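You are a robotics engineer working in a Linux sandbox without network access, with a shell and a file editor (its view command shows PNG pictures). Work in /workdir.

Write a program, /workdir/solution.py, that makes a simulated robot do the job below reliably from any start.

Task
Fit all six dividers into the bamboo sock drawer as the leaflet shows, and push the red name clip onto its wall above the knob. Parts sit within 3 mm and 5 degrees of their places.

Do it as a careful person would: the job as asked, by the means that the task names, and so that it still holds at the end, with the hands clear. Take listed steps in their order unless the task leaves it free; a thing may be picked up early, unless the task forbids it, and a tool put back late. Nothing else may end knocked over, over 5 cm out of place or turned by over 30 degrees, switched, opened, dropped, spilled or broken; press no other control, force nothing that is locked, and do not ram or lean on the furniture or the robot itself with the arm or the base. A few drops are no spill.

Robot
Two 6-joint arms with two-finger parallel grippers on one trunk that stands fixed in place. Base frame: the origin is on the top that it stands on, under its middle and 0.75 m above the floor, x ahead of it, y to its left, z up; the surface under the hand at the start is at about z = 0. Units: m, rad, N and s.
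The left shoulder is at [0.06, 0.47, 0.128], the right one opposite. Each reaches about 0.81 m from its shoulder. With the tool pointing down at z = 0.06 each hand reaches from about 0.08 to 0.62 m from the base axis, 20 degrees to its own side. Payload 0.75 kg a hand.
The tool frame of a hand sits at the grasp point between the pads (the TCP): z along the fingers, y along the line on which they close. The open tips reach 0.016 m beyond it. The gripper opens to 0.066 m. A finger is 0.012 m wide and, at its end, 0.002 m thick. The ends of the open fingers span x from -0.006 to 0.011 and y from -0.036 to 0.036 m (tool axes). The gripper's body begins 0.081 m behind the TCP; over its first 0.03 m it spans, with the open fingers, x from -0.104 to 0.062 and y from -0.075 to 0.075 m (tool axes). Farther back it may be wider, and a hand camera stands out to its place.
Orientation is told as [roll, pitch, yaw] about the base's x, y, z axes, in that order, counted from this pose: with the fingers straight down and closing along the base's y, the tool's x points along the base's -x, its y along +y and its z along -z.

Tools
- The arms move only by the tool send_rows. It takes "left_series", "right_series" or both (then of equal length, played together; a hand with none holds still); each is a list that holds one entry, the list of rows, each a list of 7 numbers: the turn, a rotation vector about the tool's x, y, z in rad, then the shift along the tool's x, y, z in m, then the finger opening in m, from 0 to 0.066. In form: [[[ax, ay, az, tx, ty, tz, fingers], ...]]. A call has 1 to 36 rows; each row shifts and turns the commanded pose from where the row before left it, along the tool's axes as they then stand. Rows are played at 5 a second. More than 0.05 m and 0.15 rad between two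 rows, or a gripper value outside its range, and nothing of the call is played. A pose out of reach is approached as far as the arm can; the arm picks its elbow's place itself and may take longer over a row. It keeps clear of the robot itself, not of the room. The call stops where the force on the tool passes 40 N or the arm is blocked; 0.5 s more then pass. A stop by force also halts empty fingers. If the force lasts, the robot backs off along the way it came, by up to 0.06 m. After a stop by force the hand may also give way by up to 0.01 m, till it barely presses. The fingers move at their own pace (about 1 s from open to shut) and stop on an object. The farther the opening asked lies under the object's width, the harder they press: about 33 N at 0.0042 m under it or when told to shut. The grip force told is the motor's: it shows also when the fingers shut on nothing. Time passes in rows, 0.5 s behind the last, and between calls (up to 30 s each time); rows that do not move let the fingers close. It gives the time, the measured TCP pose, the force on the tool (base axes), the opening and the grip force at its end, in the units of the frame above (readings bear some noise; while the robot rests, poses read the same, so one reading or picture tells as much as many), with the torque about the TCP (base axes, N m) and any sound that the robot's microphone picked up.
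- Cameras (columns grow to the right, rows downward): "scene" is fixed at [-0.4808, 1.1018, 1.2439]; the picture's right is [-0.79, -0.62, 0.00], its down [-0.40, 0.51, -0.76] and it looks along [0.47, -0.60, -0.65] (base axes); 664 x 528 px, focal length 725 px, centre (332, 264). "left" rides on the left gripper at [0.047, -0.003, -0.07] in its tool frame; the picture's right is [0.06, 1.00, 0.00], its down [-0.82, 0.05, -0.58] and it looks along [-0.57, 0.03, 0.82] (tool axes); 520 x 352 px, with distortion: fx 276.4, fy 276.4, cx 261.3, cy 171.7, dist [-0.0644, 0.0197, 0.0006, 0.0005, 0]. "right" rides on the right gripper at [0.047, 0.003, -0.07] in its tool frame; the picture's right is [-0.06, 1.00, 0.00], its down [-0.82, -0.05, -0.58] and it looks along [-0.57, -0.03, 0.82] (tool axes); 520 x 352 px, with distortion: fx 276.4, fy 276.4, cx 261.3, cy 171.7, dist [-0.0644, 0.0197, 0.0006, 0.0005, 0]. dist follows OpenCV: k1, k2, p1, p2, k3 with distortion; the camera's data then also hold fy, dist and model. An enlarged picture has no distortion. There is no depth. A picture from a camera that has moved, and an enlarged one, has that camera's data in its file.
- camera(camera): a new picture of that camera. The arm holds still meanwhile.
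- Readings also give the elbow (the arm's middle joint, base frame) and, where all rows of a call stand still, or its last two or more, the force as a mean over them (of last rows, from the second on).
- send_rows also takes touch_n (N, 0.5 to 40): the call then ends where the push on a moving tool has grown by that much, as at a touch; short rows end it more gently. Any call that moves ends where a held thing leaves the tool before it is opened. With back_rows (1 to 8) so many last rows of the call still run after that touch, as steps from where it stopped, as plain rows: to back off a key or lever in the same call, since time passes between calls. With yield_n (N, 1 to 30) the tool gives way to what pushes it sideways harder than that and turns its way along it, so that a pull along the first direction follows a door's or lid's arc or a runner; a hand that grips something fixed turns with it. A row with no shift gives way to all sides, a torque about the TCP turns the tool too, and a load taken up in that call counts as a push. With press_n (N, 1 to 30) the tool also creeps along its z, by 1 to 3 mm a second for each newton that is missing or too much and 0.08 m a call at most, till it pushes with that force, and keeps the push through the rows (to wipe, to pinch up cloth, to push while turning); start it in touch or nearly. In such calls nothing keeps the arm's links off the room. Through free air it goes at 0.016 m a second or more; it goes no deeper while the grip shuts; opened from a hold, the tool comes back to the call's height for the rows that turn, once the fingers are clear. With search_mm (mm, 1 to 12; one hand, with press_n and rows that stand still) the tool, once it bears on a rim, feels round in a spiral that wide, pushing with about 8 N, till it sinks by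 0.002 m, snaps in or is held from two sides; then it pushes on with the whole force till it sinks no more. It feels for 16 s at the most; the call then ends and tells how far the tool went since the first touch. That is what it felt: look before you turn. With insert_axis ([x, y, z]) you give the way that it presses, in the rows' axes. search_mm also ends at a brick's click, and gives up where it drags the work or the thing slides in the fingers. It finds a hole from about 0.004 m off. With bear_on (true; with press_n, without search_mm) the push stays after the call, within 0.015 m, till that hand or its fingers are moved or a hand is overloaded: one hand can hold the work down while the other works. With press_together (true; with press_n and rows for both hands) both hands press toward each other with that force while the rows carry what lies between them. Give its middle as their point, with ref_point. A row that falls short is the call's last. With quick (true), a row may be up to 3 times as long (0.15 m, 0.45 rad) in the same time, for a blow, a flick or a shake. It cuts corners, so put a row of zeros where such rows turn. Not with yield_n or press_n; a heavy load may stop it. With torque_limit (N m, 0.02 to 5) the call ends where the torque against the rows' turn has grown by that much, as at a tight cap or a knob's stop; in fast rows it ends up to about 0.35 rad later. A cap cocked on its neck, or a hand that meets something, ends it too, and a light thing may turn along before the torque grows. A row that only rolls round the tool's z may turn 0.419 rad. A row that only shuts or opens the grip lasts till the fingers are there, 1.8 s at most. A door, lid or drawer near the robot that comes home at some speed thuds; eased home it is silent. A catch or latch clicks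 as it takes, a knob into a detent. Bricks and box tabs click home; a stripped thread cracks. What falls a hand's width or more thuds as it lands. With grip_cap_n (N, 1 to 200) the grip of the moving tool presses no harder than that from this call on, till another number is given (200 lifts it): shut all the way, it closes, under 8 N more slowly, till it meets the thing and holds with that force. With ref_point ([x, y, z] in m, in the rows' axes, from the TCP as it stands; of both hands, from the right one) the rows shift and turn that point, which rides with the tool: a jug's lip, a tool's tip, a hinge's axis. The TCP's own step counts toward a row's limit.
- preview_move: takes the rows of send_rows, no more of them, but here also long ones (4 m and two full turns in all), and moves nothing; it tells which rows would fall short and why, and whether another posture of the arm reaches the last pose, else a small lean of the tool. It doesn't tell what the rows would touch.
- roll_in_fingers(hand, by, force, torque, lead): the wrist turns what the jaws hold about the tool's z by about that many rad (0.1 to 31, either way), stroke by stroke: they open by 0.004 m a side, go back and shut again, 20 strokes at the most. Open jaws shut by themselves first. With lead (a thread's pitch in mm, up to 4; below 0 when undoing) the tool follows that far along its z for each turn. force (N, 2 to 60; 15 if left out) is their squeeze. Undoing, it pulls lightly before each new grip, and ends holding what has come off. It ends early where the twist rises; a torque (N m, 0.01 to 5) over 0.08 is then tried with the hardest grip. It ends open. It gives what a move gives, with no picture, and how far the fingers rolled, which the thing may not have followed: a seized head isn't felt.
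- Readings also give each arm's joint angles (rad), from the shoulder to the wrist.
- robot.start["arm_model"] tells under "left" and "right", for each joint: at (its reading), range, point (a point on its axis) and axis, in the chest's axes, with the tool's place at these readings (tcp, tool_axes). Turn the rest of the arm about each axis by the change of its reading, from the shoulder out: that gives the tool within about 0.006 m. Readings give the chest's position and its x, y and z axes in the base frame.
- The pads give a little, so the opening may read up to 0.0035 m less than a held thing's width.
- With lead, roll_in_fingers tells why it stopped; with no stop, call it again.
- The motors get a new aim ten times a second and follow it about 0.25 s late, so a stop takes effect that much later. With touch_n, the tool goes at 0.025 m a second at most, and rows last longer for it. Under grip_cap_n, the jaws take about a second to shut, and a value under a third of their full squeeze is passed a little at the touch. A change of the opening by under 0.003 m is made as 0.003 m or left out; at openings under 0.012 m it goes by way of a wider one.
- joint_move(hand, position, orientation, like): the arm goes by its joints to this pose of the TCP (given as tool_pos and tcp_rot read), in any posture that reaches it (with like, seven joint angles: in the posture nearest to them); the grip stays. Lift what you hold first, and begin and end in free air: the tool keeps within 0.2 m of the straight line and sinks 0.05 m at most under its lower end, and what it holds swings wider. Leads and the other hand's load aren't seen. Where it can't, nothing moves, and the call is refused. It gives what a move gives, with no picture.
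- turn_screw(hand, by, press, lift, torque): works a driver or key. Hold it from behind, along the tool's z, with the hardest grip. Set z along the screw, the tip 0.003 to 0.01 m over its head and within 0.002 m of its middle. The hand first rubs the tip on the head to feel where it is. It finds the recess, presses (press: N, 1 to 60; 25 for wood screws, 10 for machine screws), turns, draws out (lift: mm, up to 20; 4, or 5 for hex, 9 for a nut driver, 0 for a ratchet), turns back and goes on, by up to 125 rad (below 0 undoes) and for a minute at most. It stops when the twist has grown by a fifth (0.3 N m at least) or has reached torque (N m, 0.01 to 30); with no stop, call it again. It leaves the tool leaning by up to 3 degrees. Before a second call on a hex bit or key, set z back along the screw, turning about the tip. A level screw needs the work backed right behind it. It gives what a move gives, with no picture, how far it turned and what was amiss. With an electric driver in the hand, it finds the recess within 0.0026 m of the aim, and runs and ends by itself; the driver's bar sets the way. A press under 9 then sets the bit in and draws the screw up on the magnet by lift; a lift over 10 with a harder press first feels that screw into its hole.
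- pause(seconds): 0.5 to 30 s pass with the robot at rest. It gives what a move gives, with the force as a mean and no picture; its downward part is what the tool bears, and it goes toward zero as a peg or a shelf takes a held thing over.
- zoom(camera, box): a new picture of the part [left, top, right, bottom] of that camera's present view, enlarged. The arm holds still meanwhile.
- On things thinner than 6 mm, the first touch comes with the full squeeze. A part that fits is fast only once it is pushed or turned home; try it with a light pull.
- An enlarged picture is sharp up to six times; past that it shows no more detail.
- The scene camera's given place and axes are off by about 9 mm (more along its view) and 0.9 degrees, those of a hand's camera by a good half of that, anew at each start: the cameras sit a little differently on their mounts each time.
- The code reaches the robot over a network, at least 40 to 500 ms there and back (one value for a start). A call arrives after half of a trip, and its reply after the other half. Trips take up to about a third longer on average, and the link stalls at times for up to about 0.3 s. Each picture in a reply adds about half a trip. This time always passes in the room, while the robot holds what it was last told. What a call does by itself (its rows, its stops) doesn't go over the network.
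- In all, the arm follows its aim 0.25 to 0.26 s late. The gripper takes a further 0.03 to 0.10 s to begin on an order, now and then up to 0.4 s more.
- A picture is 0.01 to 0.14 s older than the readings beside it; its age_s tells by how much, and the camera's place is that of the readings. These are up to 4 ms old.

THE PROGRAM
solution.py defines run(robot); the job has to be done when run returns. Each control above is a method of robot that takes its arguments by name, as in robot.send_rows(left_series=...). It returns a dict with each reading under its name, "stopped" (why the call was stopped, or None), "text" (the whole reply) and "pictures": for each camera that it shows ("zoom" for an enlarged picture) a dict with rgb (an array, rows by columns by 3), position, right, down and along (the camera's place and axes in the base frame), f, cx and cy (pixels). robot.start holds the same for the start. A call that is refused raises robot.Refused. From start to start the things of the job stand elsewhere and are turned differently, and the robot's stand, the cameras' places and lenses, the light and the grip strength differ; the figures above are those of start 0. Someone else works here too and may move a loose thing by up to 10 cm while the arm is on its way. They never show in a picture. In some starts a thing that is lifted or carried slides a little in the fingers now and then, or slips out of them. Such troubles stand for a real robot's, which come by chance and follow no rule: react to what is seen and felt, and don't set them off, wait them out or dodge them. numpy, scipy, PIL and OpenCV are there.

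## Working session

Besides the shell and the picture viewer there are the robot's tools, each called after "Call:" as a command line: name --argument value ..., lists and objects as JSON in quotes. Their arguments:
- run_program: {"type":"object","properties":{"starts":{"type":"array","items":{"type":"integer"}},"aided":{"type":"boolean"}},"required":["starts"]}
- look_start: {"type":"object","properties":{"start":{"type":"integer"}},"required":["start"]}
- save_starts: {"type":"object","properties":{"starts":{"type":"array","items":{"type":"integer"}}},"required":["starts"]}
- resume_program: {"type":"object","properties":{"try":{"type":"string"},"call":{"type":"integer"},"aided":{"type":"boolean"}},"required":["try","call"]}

Start 0 reads:
time: 0.0
left_tool_pos: [0.3211, 0.1505, 0.2429]
left_tcp_rot: [0.01, 0.007, -0.002]
left_contact_force: [-1.0, -0.1, -0.3]
left_wrist_torque: [0.01, -0.01, 0.01]
left_grip_width: 0.0659
left_grip_force: 0.0
left_joint angles: [0.887, 0.195, 0.0, 1.269, 0.0, 1.689, 0.885]
left_elbow: [0.1339, 0.3801, 0.4109]
right_tool_pos: [0.3371, -0.1102, 0.2424]
right_tcp_rot: [-0.009, 0.007, 0.004]
right_contact_force: [0.7, 0.3, 0.3]
right_wrist_torque: [0.0, 0.0, 0.01]
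right_grip_width: 0.0659
right_grip_force: 0.1
right_joint angles: [0.915, 0.36, 0.0, 1.03, 0.0, 1.765, 0.911]
right_elbow: [0.158, -0.3419, 0.388]
chest position: [0.0, 0.0, 0.1278]
chest axes: [[1.0, -0.0002, 0.0], [0.0002, 1.0, 0.0], [0.0, 0.0, 1.0]]
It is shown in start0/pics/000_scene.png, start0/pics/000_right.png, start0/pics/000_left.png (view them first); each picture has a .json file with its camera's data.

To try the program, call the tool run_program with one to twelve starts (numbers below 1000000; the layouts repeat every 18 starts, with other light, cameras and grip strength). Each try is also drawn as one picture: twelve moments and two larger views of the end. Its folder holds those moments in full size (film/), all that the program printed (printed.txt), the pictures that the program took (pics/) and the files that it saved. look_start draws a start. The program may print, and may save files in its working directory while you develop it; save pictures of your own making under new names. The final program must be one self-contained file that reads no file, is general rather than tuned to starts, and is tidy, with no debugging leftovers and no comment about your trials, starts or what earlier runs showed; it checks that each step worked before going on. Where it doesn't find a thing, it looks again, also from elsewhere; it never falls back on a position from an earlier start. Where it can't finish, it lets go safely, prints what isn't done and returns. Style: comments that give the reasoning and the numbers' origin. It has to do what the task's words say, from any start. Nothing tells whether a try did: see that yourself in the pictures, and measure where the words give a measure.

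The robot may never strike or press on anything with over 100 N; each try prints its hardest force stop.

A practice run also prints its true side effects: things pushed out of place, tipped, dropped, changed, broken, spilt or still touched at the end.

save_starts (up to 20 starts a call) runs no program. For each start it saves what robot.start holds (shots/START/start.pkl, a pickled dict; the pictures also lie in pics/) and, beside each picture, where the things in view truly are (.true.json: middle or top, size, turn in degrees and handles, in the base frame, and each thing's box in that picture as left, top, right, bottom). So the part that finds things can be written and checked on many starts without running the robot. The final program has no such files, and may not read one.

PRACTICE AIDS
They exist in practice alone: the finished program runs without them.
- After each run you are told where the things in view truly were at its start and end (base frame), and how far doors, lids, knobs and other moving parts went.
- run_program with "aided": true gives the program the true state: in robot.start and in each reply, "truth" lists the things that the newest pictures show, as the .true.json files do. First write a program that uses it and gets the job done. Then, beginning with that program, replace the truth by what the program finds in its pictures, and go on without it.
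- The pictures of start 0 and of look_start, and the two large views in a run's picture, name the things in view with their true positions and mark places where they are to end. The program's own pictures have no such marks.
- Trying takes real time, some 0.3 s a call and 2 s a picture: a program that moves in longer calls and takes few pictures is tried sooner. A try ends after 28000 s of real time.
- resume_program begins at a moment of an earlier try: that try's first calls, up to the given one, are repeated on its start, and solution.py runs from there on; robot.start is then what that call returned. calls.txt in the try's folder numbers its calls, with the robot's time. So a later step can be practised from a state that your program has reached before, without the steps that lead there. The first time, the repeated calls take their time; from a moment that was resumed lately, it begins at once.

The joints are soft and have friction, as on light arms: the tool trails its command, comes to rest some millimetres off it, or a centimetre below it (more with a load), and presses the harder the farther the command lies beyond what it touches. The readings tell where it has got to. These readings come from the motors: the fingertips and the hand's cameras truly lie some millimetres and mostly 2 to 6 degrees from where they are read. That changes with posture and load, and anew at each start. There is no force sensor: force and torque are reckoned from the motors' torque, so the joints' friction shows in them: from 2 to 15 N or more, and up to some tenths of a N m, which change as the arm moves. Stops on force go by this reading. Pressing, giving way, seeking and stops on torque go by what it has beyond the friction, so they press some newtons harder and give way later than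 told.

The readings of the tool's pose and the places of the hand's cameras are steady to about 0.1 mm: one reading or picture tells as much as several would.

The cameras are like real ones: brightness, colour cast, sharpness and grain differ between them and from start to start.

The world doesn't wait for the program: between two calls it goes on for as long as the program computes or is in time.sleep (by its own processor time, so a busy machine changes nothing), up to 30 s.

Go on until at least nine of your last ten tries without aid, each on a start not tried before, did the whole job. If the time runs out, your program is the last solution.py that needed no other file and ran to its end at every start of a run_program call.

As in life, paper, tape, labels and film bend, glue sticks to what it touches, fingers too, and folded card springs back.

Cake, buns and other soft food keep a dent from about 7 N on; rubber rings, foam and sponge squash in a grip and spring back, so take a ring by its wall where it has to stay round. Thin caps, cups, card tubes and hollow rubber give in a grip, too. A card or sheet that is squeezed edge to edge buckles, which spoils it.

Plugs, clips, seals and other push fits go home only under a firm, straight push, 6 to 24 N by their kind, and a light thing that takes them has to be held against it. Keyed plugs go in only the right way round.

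```bash
cd /workdir; ls -laR . | head -50; for f in start0/pics/*.json; do echo $f; cat $f; echo; done; nproc; free -g; python3 -V
```

```text
.:
total 16
drwxr-xr-x  4 agent agent 4096 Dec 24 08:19 .
drwxr-xr-x 22 root  root  4096 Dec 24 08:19 ..
drwxr-xr-x  2 agent agent 4096 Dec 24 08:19 pics
drwxr-xr-x  3 agent agent 4096 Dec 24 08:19 start0

./pics:
total 8
drwxr-xr-x 2 agent agent 4096 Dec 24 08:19 .
drwxr-xr-x 4 agent agent 4096 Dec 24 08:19 ..

./start0:
total 12
drwxr-xr-x 3 agent agent 4096 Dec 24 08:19 .
drwxr-xr-x 4 agent agent 4096 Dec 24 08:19 ..
drwxr-xr-x 2 agent agent 4096 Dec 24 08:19 pics

./start0/pics:
total 1100
drwxr-xr-x 2 agent agent   4096 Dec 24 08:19 .
drwxr-xr-x 3 agent agent   4096 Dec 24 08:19 ..
-rw-r--r-- 1 agent agent    275 Jan  1  1970 000_left.json
-rw-r--r-- 1 agent agent 289250 Jan  1  1970 000_left.png
-rw-r--r-- 1 agent agent    279 Jan  1  1970 000_right.json
-rw-r--r-- 1 agent agent 219455 Jan  1  1970 000_right.png
-rw-r--r-- 1 agent agent    198 Jan  1  1970 000_scene.json
-rw-r--r-- 1 agent agent 591687 Jan  1  1970 000_scene.png
start0/pics/000_left.json
{"position": [0.2743, 0.1472, 0.3133], "right": [-0.059, 0.9982, 0.0098], "down": [0.8208, 0.0429, 0.5696], "along": [0.5681, 0.0417, -0.8218], "f": 276.4, "cx": 261.3, "cy": 171.7, "fy": 276.4, "dist": [-0.0644, 0.0197, 0.0006, 0.0005, 0], "model": "radial", "age_s": 0.038}
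start0/pics/000_right.json
{"position": [0.2891, -0.1068, 0.3129], "right": [0.0563, 0.9983, -0.0102], "down": [0.8213, -0.0405, 0.5691], "along": [0.5677, -0.0404, -0.8222], "f": 276.4, "cx": 261.3, "cy": 171.7, "fy": 276.4, "dist": [-0.0644, 0.0197, 0.0006, 0.0005, 0], "model": "radial", "age_s": 0.054}
start0/pics/000_scene.json
{"position": [-0.4808, 1.1018, 1.2439], "right": [-0.7862, -0.618, 0.0], "down": [-0.4002, 0.5092, -0.7619], "along": [0.4709, -0.599, -0.6476], "f": 725.3, "cx": 332.0, "cy": 264.0, "age_s": 0.093}
2
               total        used        free      shared  buff/cache   available
Mem:               3           0           3           0           0           3
Swap:              0           0           0
Python 3.13.15
```

View /workdir/start0/pics/000_scene.png

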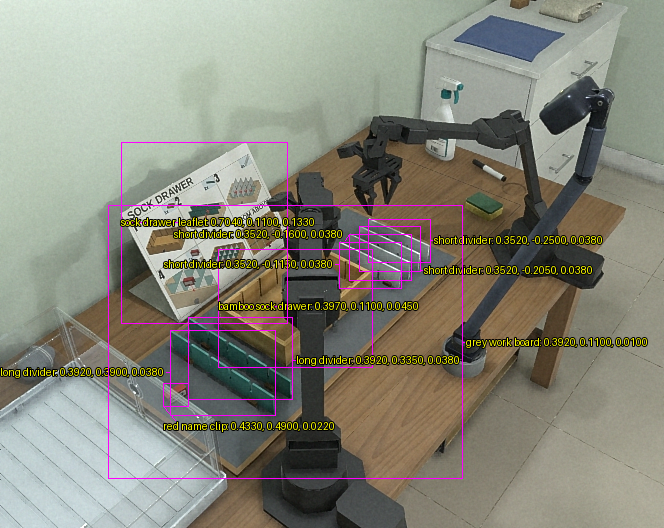

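View /workdir/start0/pics/000_right.png

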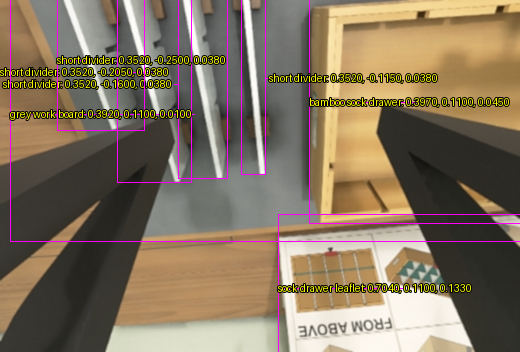

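View /workdir/start0/pics/000_left.png

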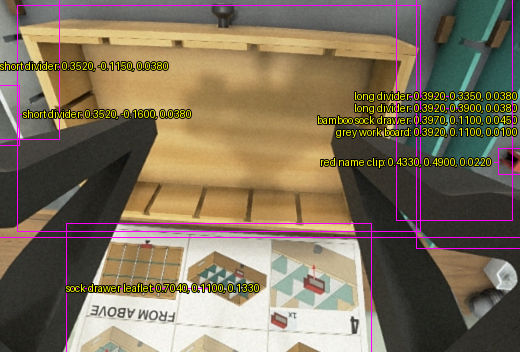

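Call:
save_starts --starts '[0,1,2,3,4,5,6,7,8,9,10,11,12,13,14,15,16,17]'

```text
shots/0: start.pkl, pics/000_scene.true.json, pics/000_right.true.json, pics/000_left.true.json
shots/1: start.pkl, pics/000_scene.true.json, pics/000_right.true.json, pics/000_left.true.json
shots/2: start.pkl, pics/000_scene.true.json, pics/000_right.true.json, pics/000_left.true.json
shots/3: start.pkl, pics/000_scene.true.json, pics/000_right.true.json, pics/000_left.true.json
shots/4: start.pkl, pics/000_scene.true.json, pics/000_right.true.json, pics/000_left.true.json
shots/5: start.pkl, pics/000_scene.true.json, pics/000_right.true.json, pics/000_left.true.json
shots/6: start.pkl, pics/000_scene.true.json, pics/000_right.true.json, pics/000_left.true.json
shots/7: start.pkl, pics/000_scene.true.json, pics/000_right.true.json, pics/000_left.true.json
shots/8: start.pkl, pics/000_scene.true.json, pics/000_right.true.json, pics/000_left.true.json
shots/9: start.pkl, pics/000_scene.true.json, pics/000_right.true.json, pics/000_left.true.json
shots/10: start.pkl, pics/000_scene.true.json, pics/000_right.true.json, pics/000_left.true.json
shots/11: start.pkl, pics/000_scene.true.json, pics/000_right.true.json, pics/000_left.true.json
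shots/12: start.pkl, pics/000_scene.true.json, pics/000_right.true.json, pics/000_left.true.json
shots/13: start.pkl, pics/000_scene.true.json, pics/000_right.true.json, pics/000_left.true.json
shots/14: start.pkl, pics/000_scene.true.json, pics/000_right.true.json, pics/000_left.true.json
shots/15: start.pkl, pics/000_scene.true.json, pics/000_right.true.json, pics/000_left.true.json
shots/16: start.pkl, pics/000_scene.true.json, pics/000_right.true.json, pics/000_left.true.json
shots/17: start.pkl, pics/000_scene.true.json, pics/000_right.true.json, pics/000_left.true.json
```

```bash
cd /workdir; ls shots/0 shots/0/pics; cat shots/0/pics/000_scene.true.json; echo; python3 -c "
import pickle
s=pickle.load(open('shots/0/start.pkl','rb'))
for k,v in s.items():
    if k=='pictures':
        for c,p in v.items(): print(c,{a:(b if a!='rgb' else b.shape) for a,b in p.items()})
    else: print(k,':',v)
"; python3 -c "import cv2,scipy,numpy,PIL;print(cv2.__version__,scipy.__version__,numpy.__version__)"; pip list 2>/dev/null
```

```text
shots/0:
pics
start.pkl

shots/0/pics:
000_left.json
000_left.png
000_left.true.json
000_right.json
000_right.png
000_right.true.json
000_scene.json
000_scene.png
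000_scene.true.json
{"time_s": 0.0, "things": [{"name": "bamboo sock drawer", "centre": [0.397, 0.11, 0.045], "size": [0.33, 0.23, 0.072], "yaw": -90.0, "tilt": 0, "foot_top_z": [0.009, 0.081], "box": [218, 249, 372, 367]}, {"name": "long divider", "centre": [0.392, 0.39, 0.038], "size": [0.315, 0.005, 0.058], "yaw": 0.0, "tilt": 0, "foot_top_z": [0.009, 0.067], "box": [170, 330, 275, 415]}, {"name": "long divider", "centre": [0.392, 0.335, 0.038], "size": [0.315, 0.005, 0.058], "yaw": 0.0, "tilt": 0, "foot_top_z": [0.009, 0.067], "box": [188, 317, 292, 399]}, {"name": "short divider", "centre": [0.352, -0.115, 0.038], "size": [0.195, 0.005, 0.058], "yaw": 0.0, "tilt": 0, "foot_top_z": [0.009, 0.067], "box": [339, 242, 401, 288]}, {"name": "short divider", "centre": [0.352, -0.16, 0.038], "size": [0.195, 0.005, 0.058], "yaw": 0.0, "tilt": 0, "foot_top_z": [0.009, 0.067], "box": [349, 234, 411, 280]}, {"name": "short divider", "centre": [0.352, -0.205, 0.038], "size": [0.195, 0.005, 0.058], "yaw": 0.0, "tilt": 0, "foot_top_z": [0.009, 0.067], "box": [359, 226, 420, 271]}, {"name": "short divider", "centre": [0.352, -0.25, 0.038], "size": [0.195, 0.005, 0.058], "yaw": 0.0, "tilt": 0, "foot_top_z": [0.009, 0.067], "box": [368, 219, 430, 262]}, {"name": "red name clip", "centre": [0.433, 0.49, 0.022], "size": [0.048, 0.018, 0.026], "yaw": -99.0, "tilt": 0, "foot_top_z": [0.009, 0.035], "box": [163, 383, 188, 406]}, {"name": "grey work board", "centre": [0.392, 0.11, 0.01], "size": [0.88, 0.4, 0.02], "yaw": -90.0, "tilt": 0, "foot_top_z": [0.0, 0.02], "box": [108, 205, 462, 478]}, {"name": "sock drawer leaflet", "centre": [0.704, 0.11, 0.133], "size": [0.42, 0.193, 0.265], "yaw": -90.0, "tilt": 0, "foot_top_z": [0.0, 0.265], "box": [121, 142, 287, 323]}]}
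stopped : None
text : time: 0.0
left_tool_pos: [0.3211, 0.1505, 0.2429]
left_tcp_rot: [0.01, 0.007, -0.002]
left_contact_force: [-1.0, -0.1, -0.3]
left_wrist_torque: [0.01, -0.01, 0.01]
left_grip_width: 0.0659
left_grip_force: 0.0
left_joint angles: [0.887, 0.195, 0.0, 1.269, 0.0, 1.689, 0.885]
left_elbow: [0.1339, 0.3801, 0.4109]
right_tool_pos: [0.3371, -0.1102, 0.2424]
right_tcp_rot: [-0.009, 0.007, 0.004]
right_contact_force: [0.7, 0.3, 0.3]
right_wrist_torque: [0.0, 0.0, 0.01]
right_grip_width: 0.0659
right_grip_force: 0.1
right_joint angles: [0.915, 0.36, 0.0, 1.03, 0.0, 1.765, 0.911]
right_elbow: [0.158, -0.3419, 0.388]
chest position: [0.0, 0.0, 0.1278]
chest axes: [[1.0, -0.0002, 0.0], [0.0002, 1.0, 0.0], [0.0, 0.0, 1.0]]
time : 0.0
left_tool_pos : [0.3211, 0.1505, 0.2429]
left_tcp_rot : [0.01, 0.007, -0.002]
left_contact_force : [-1.0, -0.1, -0.3]
left_wrist_torque : [0.01, -0.01, 0.01]
left_grip_width : 0.0659
left_grip_force : 0.0
left_joint angles : [0.887, 0.195, 0.0, 1.269, 0.0, 1.689, 0.885]
left_elbow : [0.1339, 0.3801, 0.4109]
right_tool_pos : [0.3371, -0.1102, 0.2424]
right_tcp_rot : [-0.009, 0.007, 0.004]
right_contact_force : [0.7, 0.3, 0.3]
right_wrist_torque : [0.0, 0.0, 0.01]
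right_grip_width : 0.0659
right_grip_force : 0.1
right_joint angles : [0.915, 0.36, 0.0, 1.03, 0.0, 1.765, 0.911]
right_elbow : [0.158, -0.3419, 0.388]
chest position : [0.0, 0.0, 0.1278]
chest axes : [[1.0, -0.0002, 0.0], [0.0002, 1.0, 0.0], [0.0, 0.0, 1.0]]
scene {'position': array([-0.4808,  1.1018,  1.2439]), 'right': array([-0.7862, -0.618 ,  0.    ]), 'down': array([-0.4002,  0.5092, -0.7619]), 'along': array([ 0.4709, -0.599 , -0.6476]), 'f': 725.3, 'cx': 332.0, 'cy': 264.0, 'age_s': 0.093, 'rgb': (528, 664, 3)}
right {'position': array([ 0.2891, -0.1068,  0.3129]), 'right': array([ 0.0563,  0.9983, -0.0102]), 'down': array([ 0.8213, -0.0405,  0.5691]), 'along': array([ 0.5677, -0.0404, -0.8222]), 'f': 276.4, 'cx': 261.3, 'cy': 171.7, 'fy': 276.4, 'dist': array([-0.0644,  0.0197,  0.0006,  0.0005,  0.    ]), 'model': 'radial', 'age_s': 0.054, 'rgb': (352, 520, 3)}
left {'position': array([0.2743, 0.1472, 0.3133]), 'right': array([-0.059 ,  0.9982,  0.0098]), 'down': array([0.8208, 0.0429, 0.5696]), 'along': array([ 0.5681,  0.0417, -0.8218]), 'f': 276.4, 'cx': 261.3, 'cy': 171.7, 'fy': 276.4, 'dist': array([-0.0644,  0.0197,  0.0006,  0.0005,  0.    ]), 'model': 'radial', 'age_s': 0.038, 'rgb': (352, 520, 3)}
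arm_model : {'left': {'at': [0.88575, 0.19583, 0.0, 1.26885, -0.00035, 1.68965, 0.88418], 'range': [[-3.05433, 3.05433], [-1.81514, 1.22173], [0.0, 0.0], [0.03491, 3.10669], [-3.05433, 3.05433], [-1.8326, 2.19911], [-3.05433, 3.05433]], 'point': [[0.06, 0.47, -0.048], [0.06, 0.47, 0.0], [0.06, 0.47, 0.0], [0.1339, 0.3795, 0.2827], [0.2597, 0.2255, 0.3039], [0.3226, 0.1485, 0.3145], [0.3218, 0.1496, 0.2097]], 'axis': [[0.0, 0.0, -1.0], [0.7744, 0.6326, 0.0], [0.0, 0.0, 0.0], [0.7744, 0.6326, 0.0], [-0.6291, 0.7701, -0.1059], [0.7744, 0.6327, 0.0004], [0.0077, -0.01, 0.9999]], 'slides': [False, False, False, False, False, False, False], 'tcp': [0.3211, 0.1505, 0.1148], 'tool_axes': [[-1.0, 0.0008, 0.007], [0.0009, 0.9999, 0.01], [-0.007, 0.01, -0.9999]]}, 'right': {'at': [0.9142, 0.36006, 0.0, 1.02905, 0.00052, 1.76453, 0.91036], 'range': [[-3.05433, 3.05433], [-1.81514, 1.22173], [0.0, 0.0], [0.03491, 3.10669], [-3.05433, 3.05433], [-1.8326, 2.19911], [-3.05433, 3.05433]], 'point': [[0.06, -0.47, -0.048], [0.06, -0.47, 0.0], [0.06, -0.47, 0.0], [0.1585, -0.3421, 0.2598], [0.2786, -0.1863, 0.296], [0.3386, -0.1084, 0.3141], [0.3378, -0.1094, 0.2093]], 'axis': [[0.0, 0.0, 1.0], [-0.7921, 0.6104, 0.0], [0.0, 0.0, 0.0], [-0.7921, 0.6104, 0.0], [0.6003, 0.7791, 0.1808], [-0.7922, 0.6103, 0.0005], [-0.0077, -0.0091, -0.9999]], 'slides': [False, False, False, False, False, False, False], 'tcp': [0.3372, -0.1102, 0.1143], 'tool_axes': [[-1.0, -0.0033, 0.0069], [-0.0033, 1.0, -0.0091], [-0.0069, -0.0091, -0.9999]]}}
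4.12.0 1.16.1 2.3.5
```

View /workdir/shots/0/pics/000_scene.png

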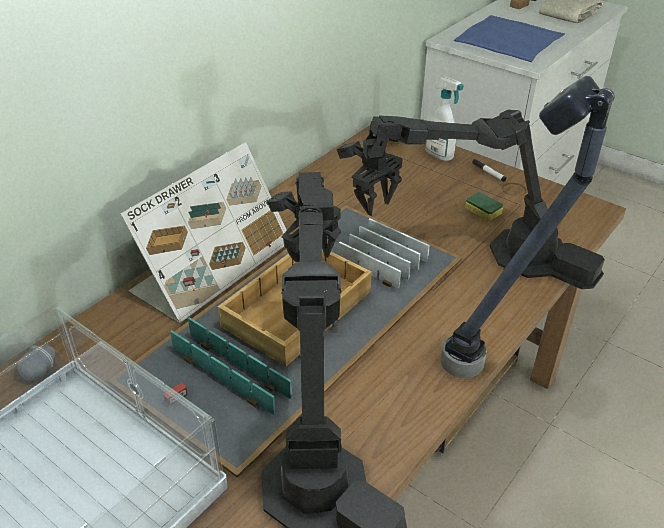

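```bash
cd /workdir; python3 -c "
import json,pickle
for i in range(18):
    s=pickle.load(open(f'shots/{i}/start.pkl','rb'))
    print('start',i, s['left_tool_pos'], s['right_tool_pos'], s['pictures']['scene']['position'], s['pictures']['scene']['f'], s['arm_model']['left']['point'][0], s['chest position'])
    seen={}
    for c in ['scene','left','right']:
        for t in json.load(open(f'shots/{i}/pics/000_{c}.true.json'))['things']:
            seen[(t['name'],tuple(t['centre']))]=t
    for t in seen.values(): print('   ',t['name'],t['centre'],t['size'],t['yaw'],t['tilt'],t['foot_top_z'], {k:v for k,v in t.items() if k not in ('name','centre','size','yaw','tilt','foot_top_z','box')})
"
python3 -c "
from PIL import Image
for k in range(3):
    im=Image.new('RGB',(664*3,528*2))
    for j in range(6):
        im.paste(Image.open(f'/workdir/shots/{k*6+j}/pics/000_scene.png'),(664*(j%3),528*(j//3)))
    im.save(f'/workdir/pics/m{k}.png')
"
```

```text
start 0 [0.3211, 0.1505, 0.2429] [0.3371, -0.1102, 0.2424] [-0.4808  1.1018  1.2439] 725.3 [0.06, 0.47, -0.048] [0.0, 0.0, 0.1278]
    bamboo sock drawer [0.397, 0.11, 0.045] [0.33, 0.23, 0.072] -90.0 0 [0.009, 0.081] {}
    long divider [0.392, 0.39, 0.038] [0.315, 0.005, 0.058] 0.0 0 [0.009, 0.067] {}
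    long divider [0.392, 0.335, 0.038] [0.315, 0.005, 0.058] 0.0 0 [0.009, 0.067] {}
    short divider [0.352, -0.115, 0.038] [0.195, 0.005, 0.058] 0.0 0 [0.009, 0.067] {}
    short divider [0.352, -0.16, 0.038] [0.195, 0.005, 0.058] 0.0 0 [0.009, 0.067] {}
    short divider [0.352, -0.205, 0.038] [0.195, 0.005, 0.058] 0.0 0 [0.009, 0.067] {}
    short divider [0.352, -0.25, 0.038] [0.195, 0.005, 0.058] 0.0 0 [0.009, 0.067] {}
    red name clip [0.433, 0.49, 0.022] [0.048, 0.018, 0.026] -99.0 0 [0.009, 0.035] {}
    grey work board [0.392, 0.11, 0.01] [0.88, 0.4, 0.02] -90.0 0 [0.0, 0.02] {}
    sock drawer leaflet [0.704, 0.11, 0.133] [0.42, 0.193, 0.265] -90.0 0 [0.0, 0.265] {}
start 1 [0.33, 0.1293, 0.2433] [0.3328, -0.122, 0.2434] [-0.0989  0.9094  1.0291] 725.3 [0.06, 0.47, -0.048] [0.0, -0.0002, 0.128]
    bamboo sock drawer [0.355, 0.091, 0.045] [0.33, 0.23, 0.072] -149.0 0 [0.009, 0.081] {}
    long divider [0.392, 0.39, 0.038] [0.315, 0.005, 0.058] 0.0 0 [0.009, 0.067] {}
    long divider [0.392, 0.335, 0.038] [0.315, 0.005, 0.058] 0.0 0 [0.009, 0.067] {}
    short divider [0.352, -0.115, 0.038] [0.195, 0.005, 0.058] 0.0 0 [0.009, 0.067] {}
    short divider [0.352, -0.16, 0.038] [0.195, 0.005, 0.058] 0.0 0 [0.009, 0.067] {}
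    short divider [0.352, -0.205, 0.038] [0.195, 0.005, 0.058] 0.0 0 [0.009, 0.067] {}
    short divider [0.352, -0.25, 0.038] [0.195, 0.005, 0.058] 0.0 0 [0.009, 0.067] {}
    red name clip [0.361, 0.453, 0.022] [0.048, 0.018, 0.026] 120.0 0 [0.009, 0.035] {}
    grey work board [0.392, 0.11, 0.01] [0.88, 0.4, 0.02] -90.0 0 [0.0, 0.02] {}
    sock drawer leaflet [0.709, 0.126, 0.133] [0.42, 0.193, 0.265] -91.0 0 [0.0, 0.265] {}
start 2 [0.3146, 0.1635, 0.2437] [0.3279, -0.135, 0.2763] [-0.1359 -0.3384  0.7909] 679.6 [0.06, 0.47, -0.048] [0.0, 0.0001, 0.1279]
    bamboo sock drawer [0.364, 0.107, 0.045] [0.33, 0.23, 0.072] -110.0 0 [0.009, 0.081] {}
    long divider [0.392, 0.39, 0.038] [0.315, 0.005, 0.058] 0.0 0 [0.009, 0.067] {}
    long divider [0.392, 0.335, 0.038] [0.315, 0.005, 0.058] 0.0 0 [0.009, 0.067] {}
    short divider [0.352, -0.115, 0.038] [0.195, 0.005, 0.058] 0.0 0 [0.009, 0.067] {}
    short divider [0.352, -0.16, 0.038] [0.195, 0.005, 0.058] 0.0 0 [0.009, 0.067] {}
    short divider [0.352, -0.205, 0.038] [0.195, 0.005, 0.058] 0.0 0 [0.009, 0.067] {}
    short divider [0.352, -0.25, 0.038] [0.195, 0.005, 0.058] 0.0 0 [0.009, 0.067] {}
    red name clip [0.468, 0.482, 0.022] [0.048, 0.018, 0.026] 160.0 0 [0.009, 0.035] {}
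    grey work board [0.392, 0.11, 0.01] [0.88, 0.4, 0.02] -90.0 0 [0.0, 0.02] {}
    sock drawer leaflet [0.704, 0.11, 0.133] [0.42, 0.193, 0.265] -90.0 0 [0.0, 0.265] {}Traceback (most recent call last):
  File "<string>", line 10, in <module>
    for t in seen.values(): print('   ',t['name'],t['centre'],t['size'],t['yaw'],t['tilt'],t['foot_top_z'], {k:v for k,v in t.items() if k not in ('name','centre','size','yaw','tilt','foot_top_z','box')})
                                                              ~^^^^^^^^
KeyError: 'size'
```

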